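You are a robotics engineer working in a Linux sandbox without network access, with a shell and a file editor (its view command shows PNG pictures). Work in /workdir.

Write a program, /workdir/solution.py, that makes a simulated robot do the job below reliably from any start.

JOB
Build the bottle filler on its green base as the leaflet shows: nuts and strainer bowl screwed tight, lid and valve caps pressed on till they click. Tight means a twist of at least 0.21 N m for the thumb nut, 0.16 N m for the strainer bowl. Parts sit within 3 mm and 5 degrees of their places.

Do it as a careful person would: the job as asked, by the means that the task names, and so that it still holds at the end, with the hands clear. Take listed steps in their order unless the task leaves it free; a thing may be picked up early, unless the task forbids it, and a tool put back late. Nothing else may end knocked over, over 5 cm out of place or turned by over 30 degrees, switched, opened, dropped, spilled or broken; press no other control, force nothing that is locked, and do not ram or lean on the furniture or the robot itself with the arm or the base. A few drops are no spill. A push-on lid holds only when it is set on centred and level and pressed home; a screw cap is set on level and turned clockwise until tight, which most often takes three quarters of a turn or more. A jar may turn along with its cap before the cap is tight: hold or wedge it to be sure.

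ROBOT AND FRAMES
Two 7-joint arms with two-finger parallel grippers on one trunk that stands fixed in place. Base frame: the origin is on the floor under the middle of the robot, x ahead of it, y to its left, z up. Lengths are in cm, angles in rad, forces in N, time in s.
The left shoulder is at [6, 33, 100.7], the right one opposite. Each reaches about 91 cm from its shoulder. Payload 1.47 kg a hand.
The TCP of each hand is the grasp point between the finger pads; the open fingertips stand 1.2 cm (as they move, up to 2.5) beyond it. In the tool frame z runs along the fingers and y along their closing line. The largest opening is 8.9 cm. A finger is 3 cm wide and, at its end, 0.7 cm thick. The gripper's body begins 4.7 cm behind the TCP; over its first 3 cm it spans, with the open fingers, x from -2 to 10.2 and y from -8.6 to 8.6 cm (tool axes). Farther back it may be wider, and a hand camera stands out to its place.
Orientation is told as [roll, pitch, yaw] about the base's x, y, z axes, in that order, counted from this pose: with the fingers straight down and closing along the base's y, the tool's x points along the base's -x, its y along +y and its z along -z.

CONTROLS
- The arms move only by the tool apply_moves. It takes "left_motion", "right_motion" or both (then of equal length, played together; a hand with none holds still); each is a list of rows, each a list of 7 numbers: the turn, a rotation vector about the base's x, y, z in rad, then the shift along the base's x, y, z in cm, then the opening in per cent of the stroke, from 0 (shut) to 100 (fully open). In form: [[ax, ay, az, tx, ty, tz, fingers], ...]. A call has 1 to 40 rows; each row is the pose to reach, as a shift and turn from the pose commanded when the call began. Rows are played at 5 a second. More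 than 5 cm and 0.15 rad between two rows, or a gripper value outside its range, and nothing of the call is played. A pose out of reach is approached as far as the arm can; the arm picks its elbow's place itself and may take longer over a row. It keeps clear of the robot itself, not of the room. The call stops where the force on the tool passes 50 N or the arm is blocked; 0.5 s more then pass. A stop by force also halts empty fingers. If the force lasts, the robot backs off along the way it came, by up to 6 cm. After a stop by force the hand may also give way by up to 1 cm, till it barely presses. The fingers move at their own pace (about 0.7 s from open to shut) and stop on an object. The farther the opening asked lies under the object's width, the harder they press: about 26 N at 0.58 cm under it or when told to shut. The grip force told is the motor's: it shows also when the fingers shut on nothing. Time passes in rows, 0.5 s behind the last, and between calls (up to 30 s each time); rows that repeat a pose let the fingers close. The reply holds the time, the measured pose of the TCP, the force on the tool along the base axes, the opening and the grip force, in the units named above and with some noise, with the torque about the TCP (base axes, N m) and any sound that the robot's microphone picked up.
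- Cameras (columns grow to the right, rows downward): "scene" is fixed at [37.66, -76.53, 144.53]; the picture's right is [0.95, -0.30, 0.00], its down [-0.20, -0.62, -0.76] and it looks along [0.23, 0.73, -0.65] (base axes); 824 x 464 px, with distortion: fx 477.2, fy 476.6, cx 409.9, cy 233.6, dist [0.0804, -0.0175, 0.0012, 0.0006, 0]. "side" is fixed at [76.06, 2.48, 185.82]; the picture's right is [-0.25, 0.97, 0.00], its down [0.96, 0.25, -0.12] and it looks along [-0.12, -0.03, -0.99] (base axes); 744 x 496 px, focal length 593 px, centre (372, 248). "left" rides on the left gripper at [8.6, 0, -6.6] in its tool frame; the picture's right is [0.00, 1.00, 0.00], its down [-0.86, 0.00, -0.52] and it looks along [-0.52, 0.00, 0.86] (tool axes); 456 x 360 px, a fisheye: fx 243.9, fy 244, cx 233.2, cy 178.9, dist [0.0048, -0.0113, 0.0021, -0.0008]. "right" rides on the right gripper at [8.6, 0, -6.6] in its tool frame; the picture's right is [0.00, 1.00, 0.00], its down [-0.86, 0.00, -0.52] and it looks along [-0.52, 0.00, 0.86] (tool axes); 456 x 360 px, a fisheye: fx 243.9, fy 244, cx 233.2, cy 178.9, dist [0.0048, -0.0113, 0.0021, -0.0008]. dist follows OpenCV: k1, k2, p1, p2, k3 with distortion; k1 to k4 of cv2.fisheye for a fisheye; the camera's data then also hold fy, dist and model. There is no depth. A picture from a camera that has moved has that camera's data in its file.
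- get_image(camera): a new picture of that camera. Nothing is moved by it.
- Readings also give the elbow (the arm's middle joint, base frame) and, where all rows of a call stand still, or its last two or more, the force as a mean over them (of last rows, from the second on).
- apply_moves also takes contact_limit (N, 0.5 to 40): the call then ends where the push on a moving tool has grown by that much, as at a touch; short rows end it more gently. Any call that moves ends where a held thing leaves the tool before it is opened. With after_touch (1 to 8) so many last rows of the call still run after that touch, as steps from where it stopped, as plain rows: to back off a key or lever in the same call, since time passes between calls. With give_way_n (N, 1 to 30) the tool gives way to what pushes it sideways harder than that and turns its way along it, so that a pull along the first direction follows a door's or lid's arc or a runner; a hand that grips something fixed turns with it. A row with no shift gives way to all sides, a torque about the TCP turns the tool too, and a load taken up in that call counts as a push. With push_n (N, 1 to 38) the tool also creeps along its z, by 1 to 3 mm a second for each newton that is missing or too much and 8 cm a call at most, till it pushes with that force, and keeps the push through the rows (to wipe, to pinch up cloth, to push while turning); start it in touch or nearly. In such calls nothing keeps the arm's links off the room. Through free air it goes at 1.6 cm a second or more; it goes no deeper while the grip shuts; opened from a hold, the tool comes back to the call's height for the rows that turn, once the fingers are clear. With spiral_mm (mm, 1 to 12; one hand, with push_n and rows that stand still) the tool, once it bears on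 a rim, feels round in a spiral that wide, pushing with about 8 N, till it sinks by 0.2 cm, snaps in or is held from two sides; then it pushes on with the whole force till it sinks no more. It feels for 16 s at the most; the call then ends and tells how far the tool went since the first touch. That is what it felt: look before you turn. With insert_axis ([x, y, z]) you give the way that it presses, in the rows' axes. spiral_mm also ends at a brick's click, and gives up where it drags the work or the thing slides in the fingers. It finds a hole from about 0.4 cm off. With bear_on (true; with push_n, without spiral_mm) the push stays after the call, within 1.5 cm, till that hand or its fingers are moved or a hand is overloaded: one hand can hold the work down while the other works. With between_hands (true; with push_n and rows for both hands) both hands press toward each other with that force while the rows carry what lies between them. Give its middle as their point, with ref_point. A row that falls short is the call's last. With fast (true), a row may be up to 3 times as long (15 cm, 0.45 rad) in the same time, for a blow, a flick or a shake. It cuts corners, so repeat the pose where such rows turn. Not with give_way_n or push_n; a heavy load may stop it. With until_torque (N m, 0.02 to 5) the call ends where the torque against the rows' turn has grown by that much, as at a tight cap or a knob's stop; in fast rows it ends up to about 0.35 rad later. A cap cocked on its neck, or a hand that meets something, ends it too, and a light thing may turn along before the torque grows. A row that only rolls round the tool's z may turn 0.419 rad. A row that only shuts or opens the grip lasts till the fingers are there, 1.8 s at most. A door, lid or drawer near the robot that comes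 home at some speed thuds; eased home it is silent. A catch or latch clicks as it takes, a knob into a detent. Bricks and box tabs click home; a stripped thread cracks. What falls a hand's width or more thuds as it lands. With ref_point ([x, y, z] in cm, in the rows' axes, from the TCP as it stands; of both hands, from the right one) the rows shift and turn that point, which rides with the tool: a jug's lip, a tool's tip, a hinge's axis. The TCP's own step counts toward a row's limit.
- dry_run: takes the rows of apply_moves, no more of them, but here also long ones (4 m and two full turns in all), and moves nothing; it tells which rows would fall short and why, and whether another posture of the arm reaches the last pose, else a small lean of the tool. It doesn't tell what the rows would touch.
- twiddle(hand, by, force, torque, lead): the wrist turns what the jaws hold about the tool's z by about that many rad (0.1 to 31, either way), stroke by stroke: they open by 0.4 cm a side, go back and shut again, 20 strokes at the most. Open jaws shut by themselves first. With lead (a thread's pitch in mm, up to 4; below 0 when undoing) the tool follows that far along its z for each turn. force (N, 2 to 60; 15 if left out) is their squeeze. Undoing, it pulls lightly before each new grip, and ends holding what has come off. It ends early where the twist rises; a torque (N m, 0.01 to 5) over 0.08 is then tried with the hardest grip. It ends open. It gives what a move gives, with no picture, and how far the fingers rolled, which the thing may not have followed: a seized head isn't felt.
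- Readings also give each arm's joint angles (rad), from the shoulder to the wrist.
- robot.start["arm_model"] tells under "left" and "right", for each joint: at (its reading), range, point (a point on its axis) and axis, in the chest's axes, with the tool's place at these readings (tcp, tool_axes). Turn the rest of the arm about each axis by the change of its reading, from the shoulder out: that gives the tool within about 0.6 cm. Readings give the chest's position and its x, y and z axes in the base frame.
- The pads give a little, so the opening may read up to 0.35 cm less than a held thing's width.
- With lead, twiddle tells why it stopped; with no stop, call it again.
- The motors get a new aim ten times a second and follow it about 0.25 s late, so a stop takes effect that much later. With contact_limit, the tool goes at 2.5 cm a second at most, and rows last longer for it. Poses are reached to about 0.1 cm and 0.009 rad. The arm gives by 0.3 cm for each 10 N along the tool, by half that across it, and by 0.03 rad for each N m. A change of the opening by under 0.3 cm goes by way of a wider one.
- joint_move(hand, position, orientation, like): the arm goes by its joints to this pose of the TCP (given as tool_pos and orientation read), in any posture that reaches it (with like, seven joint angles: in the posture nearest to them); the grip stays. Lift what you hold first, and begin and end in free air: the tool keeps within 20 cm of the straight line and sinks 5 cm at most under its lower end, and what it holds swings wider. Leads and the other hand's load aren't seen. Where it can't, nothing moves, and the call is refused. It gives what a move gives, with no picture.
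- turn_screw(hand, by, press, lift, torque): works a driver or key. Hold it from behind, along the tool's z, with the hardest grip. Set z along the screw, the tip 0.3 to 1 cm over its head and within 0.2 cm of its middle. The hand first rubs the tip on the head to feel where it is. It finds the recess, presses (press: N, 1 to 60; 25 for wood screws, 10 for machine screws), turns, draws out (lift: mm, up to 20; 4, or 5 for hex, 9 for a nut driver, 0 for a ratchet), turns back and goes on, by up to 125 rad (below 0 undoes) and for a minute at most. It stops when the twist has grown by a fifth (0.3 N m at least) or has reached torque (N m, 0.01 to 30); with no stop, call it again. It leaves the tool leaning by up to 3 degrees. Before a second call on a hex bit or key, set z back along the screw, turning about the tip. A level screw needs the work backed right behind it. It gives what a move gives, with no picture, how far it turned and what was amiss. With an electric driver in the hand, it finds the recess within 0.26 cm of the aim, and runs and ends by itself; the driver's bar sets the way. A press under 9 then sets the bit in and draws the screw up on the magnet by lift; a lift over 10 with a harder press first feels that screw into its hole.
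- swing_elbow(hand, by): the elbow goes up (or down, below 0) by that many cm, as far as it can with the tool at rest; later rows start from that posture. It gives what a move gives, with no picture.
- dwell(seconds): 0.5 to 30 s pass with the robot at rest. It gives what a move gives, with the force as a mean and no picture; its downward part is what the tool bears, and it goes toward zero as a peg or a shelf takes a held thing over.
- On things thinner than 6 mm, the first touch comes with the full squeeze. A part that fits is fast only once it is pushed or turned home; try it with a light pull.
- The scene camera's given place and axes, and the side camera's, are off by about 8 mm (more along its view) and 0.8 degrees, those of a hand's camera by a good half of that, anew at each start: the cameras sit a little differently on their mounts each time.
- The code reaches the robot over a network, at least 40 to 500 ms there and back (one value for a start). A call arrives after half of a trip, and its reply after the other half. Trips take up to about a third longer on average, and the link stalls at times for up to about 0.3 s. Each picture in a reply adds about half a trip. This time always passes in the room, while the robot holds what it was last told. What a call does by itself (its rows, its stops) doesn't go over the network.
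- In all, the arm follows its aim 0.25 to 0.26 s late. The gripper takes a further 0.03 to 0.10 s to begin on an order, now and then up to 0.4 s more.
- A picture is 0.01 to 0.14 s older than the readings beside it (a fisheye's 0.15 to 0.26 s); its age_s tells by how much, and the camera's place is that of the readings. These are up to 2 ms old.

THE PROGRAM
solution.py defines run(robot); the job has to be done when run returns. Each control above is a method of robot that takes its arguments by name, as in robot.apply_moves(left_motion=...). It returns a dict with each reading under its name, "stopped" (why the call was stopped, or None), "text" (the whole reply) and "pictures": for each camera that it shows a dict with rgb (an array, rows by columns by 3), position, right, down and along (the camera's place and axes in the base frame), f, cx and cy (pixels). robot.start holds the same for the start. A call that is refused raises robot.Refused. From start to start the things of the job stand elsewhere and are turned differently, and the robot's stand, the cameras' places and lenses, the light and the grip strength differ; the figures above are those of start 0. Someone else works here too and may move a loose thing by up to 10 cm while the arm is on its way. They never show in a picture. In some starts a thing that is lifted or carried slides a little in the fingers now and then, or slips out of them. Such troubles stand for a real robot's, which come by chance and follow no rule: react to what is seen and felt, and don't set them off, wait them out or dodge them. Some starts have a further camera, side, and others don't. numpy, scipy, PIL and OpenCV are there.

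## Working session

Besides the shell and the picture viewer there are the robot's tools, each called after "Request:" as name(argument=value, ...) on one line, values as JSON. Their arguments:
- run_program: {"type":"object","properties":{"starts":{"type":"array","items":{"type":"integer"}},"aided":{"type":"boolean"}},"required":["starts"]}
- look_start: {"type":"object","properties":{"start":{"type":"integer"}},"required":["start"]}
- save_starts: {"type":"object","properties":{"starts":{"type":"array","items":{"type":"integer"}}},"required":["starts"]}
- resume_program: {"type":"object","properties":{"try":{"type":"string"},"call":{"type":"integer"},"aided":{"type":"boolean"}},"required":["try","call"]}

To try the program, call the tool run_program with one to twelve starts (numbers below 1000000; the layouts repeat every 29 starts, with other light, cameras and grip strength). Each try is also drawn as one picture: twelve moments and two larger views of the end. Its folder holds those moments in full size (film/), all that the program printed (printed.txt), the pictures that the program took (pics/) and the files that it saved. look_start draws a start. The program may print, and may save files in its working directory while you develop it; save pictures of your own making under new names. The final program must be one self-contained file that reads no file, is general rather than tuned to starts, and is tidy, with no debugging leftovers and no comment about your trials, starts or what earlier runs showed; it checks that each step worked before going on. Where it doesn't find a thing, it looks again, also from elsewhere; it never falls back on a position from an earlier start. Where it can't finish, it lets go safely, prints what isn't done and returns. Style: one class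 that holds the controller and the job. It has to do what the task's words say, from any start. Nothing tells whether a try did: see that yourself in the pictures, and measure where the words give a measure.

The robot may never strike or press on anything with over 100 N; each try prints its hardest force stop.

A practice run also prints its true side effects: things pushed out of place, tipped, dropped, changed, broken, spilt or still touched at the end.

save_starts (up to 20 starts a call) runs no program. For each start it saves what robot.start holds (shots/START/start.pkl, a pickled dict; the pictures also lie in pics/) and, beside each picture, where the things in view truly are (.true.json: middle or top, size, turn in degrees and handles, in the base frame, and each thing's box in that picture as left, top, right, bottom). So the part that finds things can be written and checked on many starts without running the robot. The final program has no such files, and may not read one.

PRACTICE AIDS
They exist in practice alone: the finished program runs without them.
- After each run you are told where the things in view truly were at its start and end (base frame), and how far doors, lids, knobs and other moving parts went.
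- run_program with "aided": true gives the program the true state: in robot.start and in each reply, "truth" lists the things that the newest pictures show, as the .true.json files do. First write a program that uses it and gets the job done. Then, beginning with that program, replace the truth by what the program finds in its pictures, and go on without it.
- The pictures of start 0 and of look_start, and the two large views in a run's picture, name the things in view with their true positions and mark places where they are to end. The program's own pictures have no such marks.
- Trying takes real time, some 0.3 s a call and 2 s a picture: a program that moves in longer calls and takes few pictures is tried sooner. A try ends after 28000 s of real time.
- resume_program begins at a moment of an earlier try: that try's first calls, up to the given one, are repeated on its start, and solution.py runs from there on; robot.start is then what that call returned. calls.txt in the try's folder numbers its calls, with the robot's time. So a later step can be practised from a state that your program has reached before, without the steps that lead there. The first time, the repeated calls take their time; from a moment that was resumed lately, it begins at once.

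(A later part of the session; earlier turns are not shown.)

```bash
cd /workdir && wc -l src/*.py && ls
```

```text
   403 src/a_head.py
   536 src/b_see.py
   443 src/c_move.py
   633 src/d_job.py
   142 src/z_dev.py
  2157 total
agree.py
arms.py
b1.py
b2.py
b3.py
b4.py
b5.py
b6.py
ba.py
build.py
c1.py
cases.py
dbg.py
dbg2.py
dev.py
e1.py
ed.py
el.py
el2.py
ev.py
f1.py
falls.py
final.py
geo.py
k1.py
k2.py
k3.py
lib0.py
mc.py
mc2.py
mock.py
mont.py
pics
prof.py
pv.py
q.py
rp.py
runs
rz.py
sc.sh
scatter.py
sh.py
shots
sl.py
solution.py
src
start0
t1.py
t10.py
t2.py
t3.py
t4.py
t5.py
t6.py
t7.py
t8.py
t9.py
tn.py
u1.py
u2.py
v
w1.py
w2.py
w3.py
w4.py
w5.py
w6.py
w7.py
w8.py
wg.py
x1.py
```

```bash
cd /workdir && cat src/a_head.py
```

```text
"""Builds the bottle filler on its green base, in the order of the leaflet.

The hand cameras are calibrated on the base. Parts are found by their colour and
measured by fitting their edges: on the bench, in the fingers and once in place.
Lengths are in cm; yaw, tilt and lean are in degrees.
"""
import re
from functools import lru_cache, partial
from itertools import chain, product
from types import SimpleNamespace as Record

import cv2
import numpy as np
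from scipy.ndimage import gaussian_filter1d
from scipy.optimize import least_squares
from scipy.spatial.transform import Rotation
from scipy.special import ndtr

HANDS = ("left", "right")
UP = np.array([0.0, 0.0, 1.0])
FINGERS_DOWN = np.diag([-1.0, 1.0, -1.0])
FLIPS = ((1, 1, 1), (1, -1, -1), (-1, -1, 1), (-1, 1, -1))
WRIST = (0.0, 0.0, -24.7)
WRIST_OFFSET = 7.6
STROKE = 8.9
SPREAD = 1.0
FRONT = 50.5
LANES = (57.5, 60.0, 62.5)
BESIDE = [(x, 0) for x in (-6.5, -8, -9, -10, -11, -12.5)] + [(x, y * side) for side in (1, -1) for x, y in (
    (-9, 5), (-10.5, 5), (0, 8), (0, 11), (-3, 11), (0, 16), (-5, 16), (-5, 21), (-5, 27))]
WALL = 60.0
TRIALS = [(0.25 * x, 0.2 * y, 0) for x, y in ((0, 0), (1, 0), (-1, 0), (0, 1), (0, -1), (2, 0), (-2, 0),
                                              (1, 1), (-1, -1), (1, -1), (-1, 1))]
SHOULDERS = {"left": (6.0, 33.0, 0.0), "right": (6.0, -33.0, 0.0)}


def other_hand(hand):
    return HANDS[1 - HANDS.index(hand)]


def frame(position=(0, 0, 0), turn=(0, 0, 0)):
    """A pose from a position and turns about x, y and z."""
    pose = np.eye(4)
    pose[:3, :3] = Rotation.from_euler("xyz", turn, degrees=True).as_matrix()
    pose[:3, 3] = position
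    return pose


def tool_frame(position, yaw, tilt=0.0, roll=0.0):
    """A hand's pose. With a tilt above 0 the fingers point toward the camera's side."""
    pose = frame(position, (roll, tilt, yaw))
    pose[:3, :3] = pose[:3, :3] @ FINGERS_DOWN
    return pose


def tool_angles(pose):
    roll, tilt, yaw = Rotation.from_matrix(pose[:3, :3] @ FINGERS_DOWN).as_euler("xyz", degrees=True)
    return np.array([yaw % 360, tilt, roll])


def nudge(step):
    """A pose from a shift and a rotation vector."""
    pose = np.eye(4)
    pose[:3, :3] = Rotation.from_rotvec(np.array(step[3:6], float)).as_matrix()
    pose[:3, 3] = step[:3]
    return pose


def shifted(pose, by):
    pose = pose.copy()
    pose[:3, 3] += by
    return pose


def place(pose, points):
    points = np.asarray(points)
    return (points.reshape(-1, 3) @ pose[:3, :3].T + pose[:3, 3]).reshape(points.shape)


def inverse(pose):
    return np.linalg.inv(pose)


def toward(heading):
    return frame(turn=(0, 0, heading))[:3, 0]


def yaw_of(pose):
    return np.degrees(np.arctan2(pose[1, 0], pose[0, 0]))


def lean_of(pose):
    return np.degrees(np.arccos(np.clip(pose[2, 2], -1, 1)))


def box(hx, hy, z0, z1, x=0.0, y=0.0):
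    """A solid: middle, half sizes and whether it is round."""
    return x, y, (z0 + z1) / 2, hx, hy, (z1 - z0) / 2, False


def drum(radius, z0, z1, x=0.0, y=0.0):
    return x, y, (z0 + z1) / 2, radius, radius, (z1 - z0) / 2, True


def line(start, end, spacing=0.4):
    """Points along an edge, each with the edge's direction."""
    start, end = np.array(start, float), np.array(end, float)
    length = np.linalg.norm(end - start)
    count = max(2, int(length / spacing))
    points = start + (end - start) * ((np.arange(count) + 1) / (count + 1))[:, None]
    return np.hstack([points, np.tile((end - start) / length, (count, 1))])


def ring(radius, z, x=0.0, y=0.0, spacing=0.22):
    angle = np.linspace(0, 2 * np.pi, max(8, int(2 * np.pi * radius / spacing)), endpoint=False)
    cos, sin, zero = np.cos(angle), np.sin(angle), 0 * angle
    return np.column_stack([x + radius * cos, y + radius * sin, z + zero, -sin, cos, zero])


def oblong(hx, hy, z, x=0.0, y=0.0, spacing=0.4):
    corners = [(x + a * hx, y + b * hy, z) for a, b in ((1, 1), (-1, 1), (-1, -1), (1, -1))]
    return np.vstack([line(corners[i - 1], corners[i], spacing) for i in range(4)])


def outline(solid, z, grow=0.0, spacing=1.0):
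    x, y, _, hx, hy, _, is_round = solid
    if is_round:
        return ring(hx + grow, z, x, y, spacing)[:, :3]
    corners = [(x + a * (hx + grow), y + b * (hy + grow), z) for a in (-1, 1) for b in (-1, 1)]
    return np.vstack([corners, oblong(hx + grow, hy + grow, z, x, y, spacing)[:, :3]])


def skin(solid, spacing=1.2, grow=0.0):
    """Points on a solid's surface."""
    x, y, z, _, _, hz, _ = solid
    hz = max(hz + grow, 0.0)
    levels = np.linspace(z - hz, z + hz, 2 + int(2 * hz / spacing))
    return np.vstack([outline(solid, level, grow, spacing) for level in levels] + [[x, y, z - hz], [x, y, z + hz]])


@lru_cache(maxsize=None)
def hull(solid):
    return np.vstack([outline(solid, solid[2] + side * solid[5], 0.1, 2.0) for side in (-1, 1)])


def distance(solids, points):
    """How far each point lies outside the nearest solid; below 0 inside."""
    offset = np.abs(points[..., None, :] - solids[:, :3])
    radius = solids[:, 3] * solids[:, 6]
    ex, ey = offset[..., 0] - solids[:, 3] + radius, offset[..., 1] - solids[:, 4] + radius
    flat = np.hypot(np.maximum(ex, 0), np.maximum(ey, 0)) + np.minimum(np.maximum(ex, ey), 0) - radius
    high = offset[..., 2] - solids[:, 5]
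    return (np.hypot(np.maximum(flat, 0), np.maximum(high, 0)) + np.minimum(np.maximum(flat, high), 0)).min(-1)


def gap_to(other, sort, pose):
    """How far a thing of this sort, at this pose, is from the other thing."""
    return distance(other.kind.solids, place(inverse(other.pose) @ pose, sort.skin)).min()


def blocked(solids, eye, points, grow):
    """The share of the way from each point to the eye that lies behind a solid; 0 where the way is free."""
    ray = (eye - points)[:, None] + 1e-9
    start = points[:, None] - solids[:, :3]
    half = solids[:, 3:6] + grow
    first, second = (-half - start) / ray, (half - start) / ray
    enter, leave = np.minimum(first, second).max(-1), np.maximum(first, second).min(-1)
    a = (ray[..., :2] ** 2).sum(-1)
    b = (ray[..., :2] * start[..., :2]).sum(-1)
    root = np.sqrt(np.maximum(b * b - a * ((start[..., :2] ** 2).sum(-1) - half[:, 0] ** 2), 0))
    is_round = solids[:, 6] > 0
    enter = np.where(is_round, np.maximum(enter, (-b - root) / a), enter)
    leave = np.where(is_round, np.minimum(leave, (-b + root) / a), leave)
    return np.where((leave > np.maximum(enter, 0)) & (enter < 1), leave, 0).max(1)


def shell(solids):
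    """Points spread evenly over the outside of some solids, each with its outward direction."""
    solids = np.array(solids, float)
    low, high = (solids[:, :3] - solids[:, 3:6]).min(0), (solids[:, :3] + solids[:, 3:6]).max(0)
    points = np.random.default_rng(0).uniform(low - 0.1, high + 0.1, (20000, 3))
    points = points[np.abs(distance(solids, points) - 0.05) < 0.05]
    slopes = distance(solids, points[:, None] + 0.01 * np.eye(3)) - distance(solids, points)[:, None]
    return np.hstack([points, slopes / 0.01])


def fingertip(opening):
    """How far the fingertips stand beyond the TCP: the fingers swing on links."""
    return np.sqrt(5.5 ** 2 - (opening / 2 - 0.9) ** 2) - 3.0


def hand_solids(opening):
    """The fingers, body and camera of a hand, in its tool frame."""
    tip, inner = fingertip(opening), opening / 2
    solids = []
    for side in (-1, 1):
        solids += [box(1.55, 0.37, tip - 4.0, tip, y=side * (inner + 0.37)),
                   box(1.0, 0.35, tip - 4.0, tip - 1.1, y=side * (inner + 1.0)),
                   box(1.5, 0.95, tip - 7.0, tip - 4.0, y=side * (inner + 1.0)),
                   box(0.9, 0.8, tip - 7.0, tip - 4.6, y=side * (inner + 2.5)),
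                   box(0.8, 0.8, tip - 8.0, tip - 5.8, y=side * (inner + 3.9))]
    return solids + [box(2.7, 5.2, -9.0, -4.7, x=0.3), box(3.6, 5.0, -15.0, -9.0), drum(4.4, -28.0, -15.0),
                     box(1.3, 2.0, -12.0, -8.3, x=-4.3), box(1.9, 1.7, -10.0, -6.3, x=9.3)]


@lru_cache(maxsize=None)
def hand_shape(opening):
    solids = hand_solids(opening)
    return np.array(solids, float), np.vstack([skin(solid, 0.6 if solid[4] < 0.5 else 2.0) for solid in solids])


def between(start, end, pace, turn=0.13):
    """Evenly spaced tool poses up to end. The yaw never passes 0, where the wrist has its stop."""
    angles = tool_angles(start), tool_angles(end)
    shift = end[:3, 3] - start[:3, 3]
    count = int(max(np.linalg.norm(shift) / pace, np.radians(np.abs(angles[1] - angles[0]).sum()) / turn)) + 1
    return [tool_frame(start[:3, 3] + share * shift, *(angles[0] + share * (angles[1] - angles[0])))
            for share in np.arange(1, count + 1) / count]


def step_to(start, end):
    """The rotation vector and the shift, along the base's axes, from one pose to another."""
    return np.r_[Rotation.from_matrix(end[:3, :3] @ start[:3, :3].T).as_rotvec(), end[:3, 3] - start[:3, 3]]


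def stepped(pose, step):
    return shifted(frame(pose[:3, 3]) @ nudge([0, 0, 0, *step[:3]]) @ frame(-pose[:3, 3]) @ pose, step[3:])


def top_grasp(width, low, tilt):
    """A tool pose whose pads, shut to this width, span the z axis with their low corner at the given height."""
    pose, tip = tool_frame((0, 0, 0), 0, tilt), fingertip(width)
    across, *corners = place(pose, [(-0.8 * np.clip(tilt / 30, -1, 1), 0, tip), (-1.5, 0, tip), (1.5, 0, tip)])
    return shifted(pose, (-across[0], 0, low - min(corner[2] for corner in corners)))


def pad_points(pose, width):
    """Points midway between the pads of a hand that is shut to this width."""
    return place(pose, np.mgrid[-1.5:1.55:0.1, 0:1, -2.5:0.05:0.1].reshape(3, -1).T + UP * fingertip(width))


def side_grasp(width, low, tilt, height, past):
    """A tool pose whose pads reach only so far past the z axis: about this height on it, but not below low."""
    pose, side = tool_frame((0, 0, 0), 0, tilt), -np.sign(tilt)
    pad = pad_points(pose, width)
    beyond = side * pad[:, 0] - (side * pad[:, 0]).max() + past
    level = max(height - pad[beyond > 0, 2].mean(), low - pad[:, 2].min())
    return shifted(pose, (side * beyond[0] - pad[0, 0], 0, level))


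def purchase(solid, grasp):
    """How far the pads reach to both sides of the line along which they touch a solid."""
    x, _, z = pad_points(grasp, 2 * solid[3]).T
    x = x[np.abs(z - solid[2]) < solid[5]]
    return min(x.max(initial=0.0), -x.min(initial=0.0))


def grasps_from_above(solid, low, is_final):
    """Priced grasps on a standing solid. If it is only moved about, the hand may also lean the other way,
    and take it off its middle or higher up."""
    _, _, middle, radius, length, half, is_round = solid
    found = [(top_grasp(2 * radius, low, tilt), (tilt / 16) ** 2) for tilt in range(0, 61, 5)]
    asides = [0, 0.8, -0.8] + [share * length for share in (0.55, -0.55) if length > 5]
    lifts = [0, PLATE + 0.2 - low] if low < PLATE < middle + half - 0.6 else [0]
    for tilt, aside, lift in () if is_final else product(range(-30, 61, 10), asides, lifts):
        grasp = top_grasp(2 * radius, low + lift, tilt)
        if (aside or lift or tilt < 0) and purchase(solid, shifted(grasp, (aside * is_round, 0, 0))) > 0.2:
            found.append((shifted(grasp, (aside, 0, 0)), (tilt / 16) ** 2 + 3 + bool(aside) * lift))
    return found


def grasps_from_aside(solid, low, leans, deepest):
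    """Priced grasps on a solid that is taken and let go at these leans."""
    _, _, middle, radius, _, half, _ = solid
    found = [(side_grasp(2 * radius, low, side * tilt, middle + off, past),
              (((tilt - leans) / 35) ** 2).sum() + abs(off) / 1.5)
             for tilt in (30, 45, 57, 64, 70, 80, 90, 100, 110, 116, 123, 135, 150) for side in (1, -1)
             for off in {side * max(0.0, half - 1.4) for side in (-1, 0, 1)} for past in (deepest, 0.4)]
    found = [(grasp, price, purchase(solid, grasp)) for grasp, price in found]
    return [(grasp, price + 10 * max(0.0, 0.7 - hold)) for grasp, price, hold in found if hold > 0.2]


def grasps_by_the_ends(solid):
    """Priced grasps on the top and the bottom of a short solid that lies on its side."""
    _, _, middle, radius, _, half, is_round = solid
    low, holds = (max(-0.5, radius - 2.3), ((0, 0), (0, 0.8), (0, -0.8))) if is_round else (
        radius - 1.6, product((0, 20, -20, 40), [0]))
    return [(frame(middle * UP, (side, 0, 0)) @ shifted(top_grasp(2 * half, low, tilt), (by, 0, 0)),
             8 + 3 * abs(by) + abs(tilt) / 10) for (tilt, by), side in product(holds, (90, -90))]


def way_out(tool):
    """The steepest direction in which open fingers come off what they stand round."""
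    out = UP - tool[2, 1] * tool[:3, 1]
    return out / np.linalg.norm(out)


def kind(name, colour, solids, edges, walls=(), under=(), patch=None, bare=(0, 0), shading=None,
         turns=(0,), leans=(0,), hold_above=None):
    """A sort of thing, with its origin under its middle and its length along y.

    edges and walls (radius, from, to) are what a camera sees of it, and under what it sees only from below.
    patch is the solid that shows its colour as it stands; between the heights of bare it has none.
    A hollow top is more shaded than shading, the plain bottom less. turns are the yaws at which it looks
    the same (None: all) and leans those at which it can be let go. A part is built in with the fingers on
    its first solid, not lower than hold_above.
    """
    patch, outside = patch or solids[0], shell(solids)
    spacing, slack = max(0.8, max(patch[3:6]) / 6), max(0.2, patch[3] / 12, patch[4] / 40)
    points = np.vstack([skin(solid, 1.5 * spacing) for solid in solids])
    halo = np.array([outline(patch, patch[2] + side * patch[5], slack + 0.5, spacing) for side in (-1, 1)])
    return Record(name=name, colour=colour, solids=np.array(solids, float), edges=np.vstack(edges), walls=walls,
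                  under=under, skin=points, middle=(points.max(0) + points.min(0)) / 2, half=np.ptp(points, axis=0) / 2,
                  height=points[:, 2].max(), shell=outside[np.digitize(outside[:, 2], bare) != 1], halo=halo,
                  core=skin(patch, spacing, -slack), shading=shading, turns=turns, leans=leans,
                  is_bar=solids[0][4] > 5, width=hold_above and 2 * solids[0][3], hold_above=hold_above)


def resting(sort, lean):
    """The pose of a thing that rests at this lean on the plane z = 0."""
    pose = frame(turn=(0, lean, 0))
    if sort is LEAFLET:
        return shifted(pose, 0.6 * UP)
    return shifted(pose, (-place(pose, sort.core)[:, 0].mean(), 0, -place(pose, sort.skin)[:, 2].min()))


def tipped(sort, turn):
    """The pose of a thing that is tipped up by this turn about an edge of its bottom."""
    edge = np.sign([turn[1], -turn[0], 0]) * sort.half
    return frame(edge, turn) @ frame(-edge)


def new_thing(sort, pose, sunk=0.0):
    """sunk is how deep it stands in its holder; trace, its edges as the camera saw them when it was gripped;
    missed, once it isn't where it was last seen, says near what point and in which seats to look for it."""
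    return Record(kind=sort, pose=pose, sunk=sunk, missed=None, built=sort.width is None, trace=None)


def new_seat(pose, depth=0.0, slack=0.5, drop=0.0, tray=False, snaps=False, screw=None, topples_to=None):
    """Where a thing is to be let go. depth is how far it goes in, slack how high it may stop and still be in,
    and drop how far it sinks from there by itself. In a tray, one end may catch on the rim. screw holds the
    torque, the pitch and the length of a thread. A seat without depth is a spot on the bench."""
    return Record(pose=pose, depth=depth, slack=slack, drop=drop, tray=tray, snaps=snaps, screw=screw,
                  rest=shifted(pose, -drop * UP) if topples_to is None else topples_to)


HOUSING = drum(3.8, -4.0, 9.5, x=-WRIST_OFFSET)
SOCKETS = (13.5, -13.5)
STATIONS = (-9.0, -3.5, 2.0)
INLET = 7.75
PLATE = 1.0

BASE = kind("base", "green",
            [box(4.5, 17, 0, PLATE), box(3.4, 8.45, PLATE, 1.55, y=-3.5)]
            + [box(1.8, 1.8, PLATE, 4.2, y=y) for y in SOCKETS],
            [oblong(4.47, 16.97, 0.88, spacing=0.6), oblong(0.83, 2.83, PLATE, -2.18, 8.4, 0.3),
             oblong(3.37, 8.46, 1.48, y=-3.5, spacing=0.8), oblong(3.04, 8.03, 1.41, y=-3.5, spacing=0.8)]
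            + [oblong(half, half, z, y=y) for y in SOCKETS for half, z in ((1.79, 4.07), (1.39, 4.17))]
            + [ring(0.33, PLATE, x, y) for x in (-3.51, 3.51) for y in (-16.09, 16.09)])
LEAFLET = kind("leaflet", "paper", [box(14.9, 20.8, -0.4, 0, x=14.9)], [oblong(14.9, 20.8, 0, x=14.9, spacing=0.8)],
               leans=(-60,))
RACK = kind("rack", "brown", [box(2.0, 7.4, 0, 7.0), box(2.0, 4.9, 0, 3.8, y=12.3)],
            [oblong(2.0, 7.4, 7.0), oblong(2.0, 4.9, 3.8, y=12.3)] + [ring(1.27, 8.3, y=y) for y in (-4.8, 0, 4.8)])
PAN = kind("drip pan", "orange", [box(2.8, 7.8, 0, 1.8)],
           [oblong(2.8, 7.83, 1.65), oblong(2.52, 7.52, 1.7, spacing=0.6)], under=[oblong(2.82, 7.82, 0.2)],
           shading=10, turns=(0, 180), leans=(0, 180), hold_above=0.85)
NEST = kind("bottle nest", "dark", [box(2.4, 7.4, 0, 2.8)],
            [oblong(2.39, 7.38, 2.72), oblong(2.39, 7.38, 0.03)]
            + [ring(1.7, 2.8, y=y, spacing=0.35) for y in (-5.5, 0, 5.5)],
            shading=10, turns=(0, 180), leans=(0, 90, 180), hold_above=1.7)
BOTTLE = kind("bottle", "pale", [drum(1.5, 0, 5.4), drum(1.15, 5.4, 6.6), drum(0.92, 6.6, 8.2)],
              [ring(1.44, 0.15), ring(1.49, 3.05), ring(1.5, 5.1), ring(0.9, 8.2)],
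              walls=[(1.5, 0.4, 5.2), (0.92, 7.0, 8.1)], turns=None, leans=(0, 90), hold_above=3.0)
COLUMN = kind("column", "steel", [box(1.25, 1.25, 0, 13), drum(0.4, 13, 17)],
              [oblong(1.23, 1.23, 12.95, spacing=0.25), ring(0.36, 16.9)]
              + [line((x, y, 0), (x, y, 13), 0.6) for x in (-1.23, 1.23) for y in (-1.23, 1.23)],
              walls=[(0.4, 13.2, 16.8)], turns=(0, 90, 180, 270), leans=(0, 90), hold_above=10.6)
MANIFOLD = kind("manifold", "white", [box(1.8, 15.5, 0, 2.55), drum(0.85, 2.55, 3.8, y=INLET)],
                [oblong(1.82, 15.52, 2.52, spacing=0.6), ring(0.56, 3.75, y=INLET), ring(0.85, 3.7, y=INLET)]
                + [ring(0.55, 2.55, y=y) for y in SOCKETS] + [ring(1.02, 2.55, y=y) for y in STATIONS],
                patch=box(1.8, 15.5, 2.3, 2.55), leans=(0, 90, 180, 270), hold_above=0.35)
NUT = kind("thumb nut", "dark", [drum(1.52, 0.62, 1.7), drum(0.92, 0, 0.62)],
           [ring(1.48, 1.58), ring(0.36, 1.66), ring(1.52, 0.66), ring(0.92, 0.02), ring(0.46, 0.02)],
           walls=[(1.52, 0.7, 1.5)], turns=None, leans=(0, 90, 180), hold_above=0.3)
BOWL = kind("strainer bowl", "pale", [drum(2.6, 1.4, 5.9), drum(1.9, 0, 1.4)],
            [ring(2.6, 5.85), ring(2.38, 5.9), ring(2.52, 1.42), ring(1.9, 0.05)], walls=[(2.6, 1.8, 5.7)],
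            turns=None, leans=(0, 90, 180), hold_above=2.4)
STRAINER = kind("strainer", "orange", [drum(2.2, 0, 3.8)],
                [ring(2.17, 3.72), ring(1.87, 3.78), ring(2.2, 3.15), ring(2.18, 0.57), ring(1.97, 0)],
                walls=[(2.15, 0.4, 3.4)], patch=drum(2.2, 3.5, 3.8), bare=(0.6, 3.2), shading=5, turns=None,
                leans=(0, 90, 180), hold_above=2.7)
LID = kind("lid", "blue", [drum(2.87, 0, 1.3), drum(0.6, 1.3, 3.6)],
           [ring(2.85, 1.22), ring(2.87, 0.03), ring(0.31, 3.6), ring(0.75, 1.3)],
           walls=[(2.87, 0.1, 1.1), (0.56, 1.6, 3.4)], turns=None, leans=(0, 50, 90, 136), hold_above=0.25)
SPOUT = kind("spout", "brass", [drum(1.3, 6.0, 7.4), drum(0.5, 7.4, 8.6), drum(0.9, 3.2, 6.0), drum(0.4, 0, 3.2)],
             [ring(1.26, 7.33), ring(0.47, 8.45), ring(1.3, 6.05)], walls=[(1.3, 6.1, 7.2), (0.5, 7.5, 8.4)],
             turns=None, leans=(0, 81.5), hold_above=6.25)
CAP = kind("valve cap", "red", [drum(1.48, 0.6, 2.0), drum(1.1, 0, 0.6)],
           [ring(1.46, 1.8), ring(1.46, 0.65), ring(1.05, 0.02), ring(0.52, 0.02)], walls=[(1.47, 0.7, 1.7)],
           turns=None, leans=(0, 90, 180), hold_above=0.5)

LOOSE = [(PAN, 1), (NEST, 1), (MANIFOLD, 1), (BOWL, 1), (LID, 1), (STRAINER, 1), (BOTTLE, 3), (NUT, 2), (CAP, 3)]
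RACK_SLOTS = [(COLUMN, (0, y, 0.6), 3.2) for y in (9.8, 15.0)] + [(SPOUT, (0, y, 1.0), 6.0) for y in (-4.8, 0, 4.8)]
```

```bash
cd /workdir && sed -n 1,290p src/b_see.py
```

```text
class BottleFiller:
    """Sees, moves the arms and does the job."""

    def __init__(self, robot):
        self.robot = robot
        self.reading = robot.start
        self.random = np.random.default_rng(0)
        self.bench = 74.0
        self.region = (48, 92, -58, 56)
        self.things = []
        self.base = None
        self.done = 0
        self.arm_error = {hand: np.zeros(3) for hand in HANDS}
        self.mount = {hand: inverse(self.measured(hand)) @ self.camera_pose(robot.start["pictures"][hand])
                      for hand in HANDS}
        self.aim = {hand: self.measured(hand) for hand in HANDS}
        self.samples = {hand: 1 for hand in HANDS}
        self.shoulder = {hand: np.add(robot.start["chest position"], SHOULDERS[hand]) for hand in HANDS}
        self.opening = {hand: STROKE for hand in HANDS}
        self.held = None
        self.snapped = False

    # ---------------------------------------------------------------- pictures

    def measured(self, hand):
        roll, tilt, yaw = np.degrees(self.reading[hand + "_orientation"])
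        return tool_frame(self.reading[hand + "_tool_pos"] + self.arm_error[hand], yaw, tilt, roll)

    @staticmethod
    def camera_pose(picture):
        axes = np.array([picture["right"], picture["down"], picture["along"]]).T
        return nudge([*picture["position"], *Rotation.from_matrix(axes).as_rotvec()])

    def look(self, hand):
        picture = self.robot.get_image(camera=hand)["pictures"][hand]
        told = shifted(self.measured(hand), -self.arm_error[hand])
        return self.make_view(hand, picture, told, self.reading[hand + "_grip_width"])

    def make_view(self, hand, picture, told, opening):
        """A picture prepared for use. told is the hand's pose as the robot told it."""
        rgb = np.asarray(picture["rgb"], np.float32)
        rows, columns = np.indices(rgb.shape[:2])
        u, v = (columns - picture["cx"]) / picture["f"], (rows - picture["cy"]) / picture["f"]
        angle = np.hypot(u, v)
        lit = angle < 0.95
        lit[:4] = lit[-4:] = lit[:, :4] = lit[:, -4:] = False
        view = Record(hand=hand, lens=picture, told=told, lit=lit,
                      rays=np.stack([u, v, np.cos(angle) / np.sinc(angle / np.pi)], -1),
                      fingers=np.array(hand_solids(opening)[:11], float),
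                      tone=cv2.GaussianBlur(np.sqrt(rgb * 255), (0, 0), 0.6))
        wood = self.on_bench(self.ground(view)) & self.open_pixels(view)
        view.colours = self.sort_colours(rgb, wood if wood.sum() > 300 else lit)
        return view

    @staticmethod
    def sort_colours(rgb, wood):
        """Masks of the parts' colours, judged against the bench's wood so that the light doesn't matter."""
        ratio = np.log(cv2.GaussianBlur(rgb, (0, 0), 0.7) + 6)
        tint = ratio - ratio.mean(2, keepdims=True)
        odd = np.linalg.norm(tint[wood] - np.median(tint[wood], axis=0), axis=1)
        ratio -= np.median(ratio[wood][odd <= np.median(odd)], axis=0)
        light, red, blue = ratio.mean(2), ratio[..., 0] - ratio[..., 1], ratio[..., 2] - ratio[..., 1]
        white = (light > 0.02) & (blue > 0.07) & (red > -0.2) & (red < -0.02)
        return {"red": (red > 0.3) & (blue > 0.04),
                "orange": (red > 0.24) & (blue < -0.02) & (red > -0.45 * blue),
                "brass": (blue < -0.35) & (red < -0.45 * blue),
                "brown": (red > 0.08) & (red < 0.4) & (blue < -0.05) & (light < -0.1),
                "green": (red < -0.24) & (blue < 0.18),
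                "blue": (red < -0.2) & (blue > 0.37),
                "pale": (red < -0.13) & (blue > 0.17) & (blue < 0.52) & (light > -0.6),
                "dark": (light < -0.33) & (np.abs(red + 0.08) < 0.14) & ((blue > 0.05) | (light < -1.1)),
                "steel": (np.abs(red + 0.06) < 0.16) & (blue > 0.045) & (light > -0.3),
                "white": white,
                "paper": cv2.morphologyEx(white.astype(np.uint8), cv2.MORPH_CLOSE, np.ones((15, 15))) > 0}

    def tool(self, view):
        """Where the hand was when its camera took the picture."""
        return shifted(view.told, self.arm_error[view.hand])

    def eye(self, view):
        return self.tool(view) @ self.mount[view.hand]

    def ground(self, view):
        """Where the ray of each pixel meets the plane of the bench."""
        eye = self.eye(view)
        rays = view.rays @ eye[:3, :3].T
        return eye[:3, 3] + rays * (self.bench - eye[2, 3]) / np.minimum(rays[..., 2:], -0.01)

    @staticmethod
    def on_bench(points):
        return (np.abs(points[..., :2] - (FRONT + 20, 0)) < (19.5, 54)).all(-1)

    def project(self, view, points):
        x, y, z = np.moveaxis(place(inverse(self.eye(view)), points), -1, 0)
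        across = np.sqrt(x * x + y * y) + 1e-9
        angle = np.arctan2(across, z)
        lens, square = view.lens, np.minimum(angle, 1.3) ** 2
        k1, k2, k3, k4 = lens["dist"]
        bent = angle * (1 + square * (k1 + square * (k2 + square * (k3 + square * k4)))) / across
        return np.stack([lens["f"] * x * bent + lens["cx"], lens["fy"] * y * bent + lens["cy"]], -1)

    @staticmethod
    def pick_pixels(mask, pixels):
        pixels = np.rint(pixels).astype(int)
        return mask[np.clip(pixels[..., 1], 0, mask.shape[0] - 1), np.clip(pixels[..., 0], 0, mask.shape[1] - 1)]

    def in_sight(self, view, points, of):
        """Which points of a thing the camera sees past the fingers and other things. The bowl shows what it holds."""
        eye = self.eye(view)[:3, 3]
        seen = self.pick_pixels(view.lit, self.project(view, points))
        blocks = [(view.fingers, self.tool(view), 0.12)]
        blocks += [(thing.kind.solids, thing.pose, -0.05) for thing in self.things
                   if thing is not of and not thing.missed and not (thing.kind is BOWL and of.kind is STRAINER)]
        for solids, pose, grow in blocks:
            back = inverse(pose)
            seen &= blocked(solids, place(back, eye), place(back, points), grow) == 0
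        return seen

    # ---------------------------------------------------------------- measuring by edges

    def visible_edges(self, view, thing, pose):
        """The thing's edges and outlines that this view shows, in the thing's frame."""
        if thing.trace is not None:
            return thing.trace
        eye = place(inverse(pose), self.eye(view)[:3, 3])
        edges, away = [thing.kind.edges, *(thing.kind.under if eye[2] < 0 else ())], np.hypot(eye[0], eye[1])
        for radius, z0, z1 in thing.kind.walls:
            for side in (-1, 1) if away > 1.5 * radius else ():
                angle = np.arctan2(eye[1], eye[0]) + side * np.arccos(radius / away)
                x, y = radius * np.cos(angle), radius * np.sin(angle)
                edges.append(line((x, y, z0), (x, y, z1), 0.25))
        edges = np.vstack(edges)
        shown = blocked(thing.kind.solids, eye, edges[:, :3], -0.16) == 0
        return edges[shown & self.in_sight(view, place(pose, edges[:, :3]), thing)]

    def edge_profiles(self, view, edges, pose, reach):
        """The picture's contrast across each edge point, in half pixels out to reach on both sides."""
        pixels = self.project(view, place(pose, edges[:, :3]))
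        along = self.project(view, place(pose, edges[:, :3] + 0.02 * edges[:, 3:])) - pixels
        along /= np.linalg.norm(along, axis=1, keepdims=True) + 1e-9
        across = along[:, ::-1] * (-1, 1)
        steps = np.arange(-2 * reach - 1, 2 * reach + 2) / 2
        tone = 0
        for side in (-1, 0, 1):
            at = ((pixels + side * along)[:, None] + across[:, None] * steps[:, None]).astype(np.float32)
            tone = tone + cv2.remap(view.tone, at[..., 0], at[..., 1], cv2.INTER_LINEAR) / 3
        return pixels, across, np.linalg.norm(tone[:, 2:] - tone[:, :-2], axis=2)

    def match_edges(self, view, edges, pose, reach):
        """The nearest clear edge of the picture for each point: pixel, normal and whether there is one."""
        pixels, across, contrast = self.edge_profiles(view, edges, pose, reach)
        steps = np.arange(-2 * reach + 1, 2 * reach) / 2
        before, here, after = contrast[:, :-2], contrast[:, 1:-1], contrast[:, 2:]
        peaks = here * (here >= np.maximum(before, after)) * (here > 3) * np.exp(-1.4 * (steps / reach) ** 2)
        best = np.arange(len(edges)), peaks.argmax(1)
        bend = before[best] - 2 * here[best] + after[best] - 1e-9
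        offset = steps[best[1]] + np.clip(0.25 * (before[best] - after[best]) / bend, -0.5, 0.5)
        return pixels + across * offset[:, None], across, peaks.max(1) > 0

    def fit(self, views, thing, doubt, axes=None, start=None, loyal=0.0):
        """Fits a thing's edges to pictures. doubt says how far it may have shifted and turned along
        the axes (the base's, at the thing's middle, unless given). Returns the pose and the share of
        its edge points that agree. A pose away from the start has to agree better by loyal."""
        start = thing.pose if start is None else start
        axes = frame(place(start, thing.kind.solids[0, :3])) if axes is None else axes
        free = np.diag(doubt)[np.flatnonzero(doubt)]
        local = inverse(axes) @ start

        def posed(amounts):
            return axes @ nudge(amounts @ free) @ local

        def sighted(amounts):
            seen = [(view, self.visible_edges(view, thing, posed(amounts))) for view in views]
            return [(view, edges) for view, edges in seen if len(edges) >= 12]

        def gather(measure, seen, amounts, reach):
            parts = [measure(view, edges, posed(amounts), reach) for view, edges in seen]
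            return [np.concatenate(part) for part in zip(*parts)]

        def slopes(seen, amounts, across):
            poses = [posed(amounts + step) for step in np.vstack([0 * amounts, 0.01 * np.eye(len(free))])]
            pixels = np.hstack([self.project(view, [place(pose, edges[:, :3]) for pose in poses])
                                for view, edges in seen])
            return ((pixels[1:] - pixels[0]) * across).sum(2).T / 0.01, pixels[0]

        def sampled(amounts):
            for scale in (1.0, 0.4, 0.15):
                seen = sighted(amounts)
                if not seen:
                    break
                _, across, contrast = gather(self.edge_profiles, seen, amounts, 24)
                slope, _ = slopes(seen, amounts, across)
                blur = max(0.6, scale * np.median(np.linalg.norm(slope, axis=1)) / 5)
                contrast = gaussian_filter1d(contrast / (contrast + 15), 2 * blur, axis=1)
                trials = scale * self.random.normal(size=(300 * len(free), len(free)))
                trials[0] = 0
                steps = np.clip(np.rint(48 + 2 * trials @ slope.T).astype(int), 0, 96)
                score = contrast[np.arange(len(slope)), steps].mean(1) - 0.003 * ((amounts + trials) ** 2).sum(1)
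                amounts = amounts + trials[score.argmax()]
            return amounts

        def refined(amounts):
            seen = sighted(amounts)
            if not seen:
                return Record(pose=start, agree=0.0, count=0)
            for reach in (3, 2, 2):
                found, across, good = gather(self.match_edges, seen, amounts, reach)
                for _ in range(3):
                    slope, pixels = slopes(seen, amounts, across)
                    miss = ((found - pixels) * across).sum(1)
                    weight = good / (1 + (miss / 0.7) ** 2)
                    normal = slope.T @ (slope * weight[:, None]) + np.eye(len(free))
                    amounts = amounts + np.linalg.solve(normal, slope.T @ (weight * miss) - amounts)
            return Record(pose=posed(amounts), agree=np.mean(good & (np.abs(miss) < 1.1)), count=len(miss))

        near, far = refined(np.zeros(len(free))), refined(sampled(np.zeros(len(free))))
        return far if far.agree > near.agree + loyal else near

    def fit_standing(self, views, thing):
        """Fits a thing that keeps its height and its lean."""
        size, turn = max(0.35, thing.kind.solids[0, 4] / 25), 0.03 * (thing.kind.turns is not None)
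        if thing.kind.width and 10 < lean_of(thing.pose) < 170:
            size, turn = 0.5, 0.1
        doubt = np.array([size, size, 0, 0, 0, turn])
        return self.fit(views, thing, doubt, start=self.fit(views, thing, doubt).pose)

    def fit_shifted(self, views, thing):
        """Fits a standing thing. A long one shows nearly the same edges when it is shifted along itself."""
        first = best = self.fit_standing(views, thing)
        for shift in np.arange(-10, 11, 1.25) if thing.kind.is_bar else ():
            other = self.fit(views, thing, np.array([0.4, 0.4, 0, 0, 0, 0.02]), start=first.pose @ frame((0, shift, 0)))
            if other.agree > max(best.agree, first.agree + 0.04) and other.count > 0.7 * first.count:
                best = other
        return best

    def traced(self, view, thing, pose):
        """The edges that this view shows of the thing near the pose, just where it shows them."""
        edges = self.visible_edges(view, thing, pose)
        found, across, good = self.match_edges(view, edges, pose, 2)
        points, along = place(pose, edges[:, :3]), edges[:, 3:] @ pose[:3, :3].T
        sideways = np.cross(along, points - self.eye(view)[:3, 3])
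        sideways /= np.linalg.norm(sideways, axis=1, keepdims=True)
        pixels = self.project(view, points)
        rate = ((self.project(view, points + 0.01 * sideways) - pixels) * across).sum(1) / 0.01
        points += sideways * (((found - pixels) * across).sum(1) / rate)[:, None]
        return np.hstack([place(inverse(thing.pose), points), along @ thing.pose[:3, :3]])[good]

    def colour_share(self, view, thing, pose):
        """How much of the thing's patch has its colour in this view; None if the view hardly shows it."""
        core = place(pose, thing.kind.core)
        shown = self.in_sight(view, core, thing)
        if shown.mean() < 0.5:
            return None
        return self.pick_pixels(view.colours[thing.kind.colour], self.project(view, core[shown])).mean()

    # ---------------------------------------------------------------- finding by colour

    def covers(self, view):
        """The solids of the fingers and of all known things, each with their pose."""
        things = [(thing.kind.solids, thing.pose) for thing in self.things if not thing.missed]
        return [(view.fingers, self.tool(view))] + things

    def open_pixels(self, view):
        """The pixels that show neither the fingers nor a known thing."""
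        mask = view.lit.astype(np.uint8)
        for solids, pose in self.covers(view):
            for solid in solids:
                pixels = self.project(view, place(pose, hull(tuple(solid))))
                if self.pick_pixels(view.lit, pixels).any():
                    cv2.fillConvexPoly(mask, cv2.convexHull(np.rint(pixels).astype(np.int32)), 0)
        return mask > 0

    def spots(self, views, sort, rest, yaws):
        """Poses on the bench where the views show a patch of this sort's colour and size, best first."""
        step = max(0.3, sort.solids[0, 3] / 15)
        near, far, right, left = self.region
        near += 24 * (sort is LEAFLET)
        grid = np.mgrid[near:far:step, right:left:step, self.bench:self.bench + 0.5].reshape(3, -1).T
        core, halo = place(rest, sort.core), place(rest, sort.halo)
        middle = core[core[:, 2] < core[:, 2].min() + 9].mean(0)
        masks = [self.open_pixels(view) for view in views]
        masks = [(view, clear, view.colours[sort.colour] & clear) for view, clear in zip(views, masks)]
        votes = [self.pick_pixels(cv2.blur(colour.astype(np.float32), (15, 15)), self.project(view, grid + middle))
                 for view, _, colour in masks]
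        grid = grid[np.argsort(-np.sum(votes, 0))[:min(4000, (np.max(votes, 0) > 0.25).sum())]]
        if not len(grid):
            return []
```

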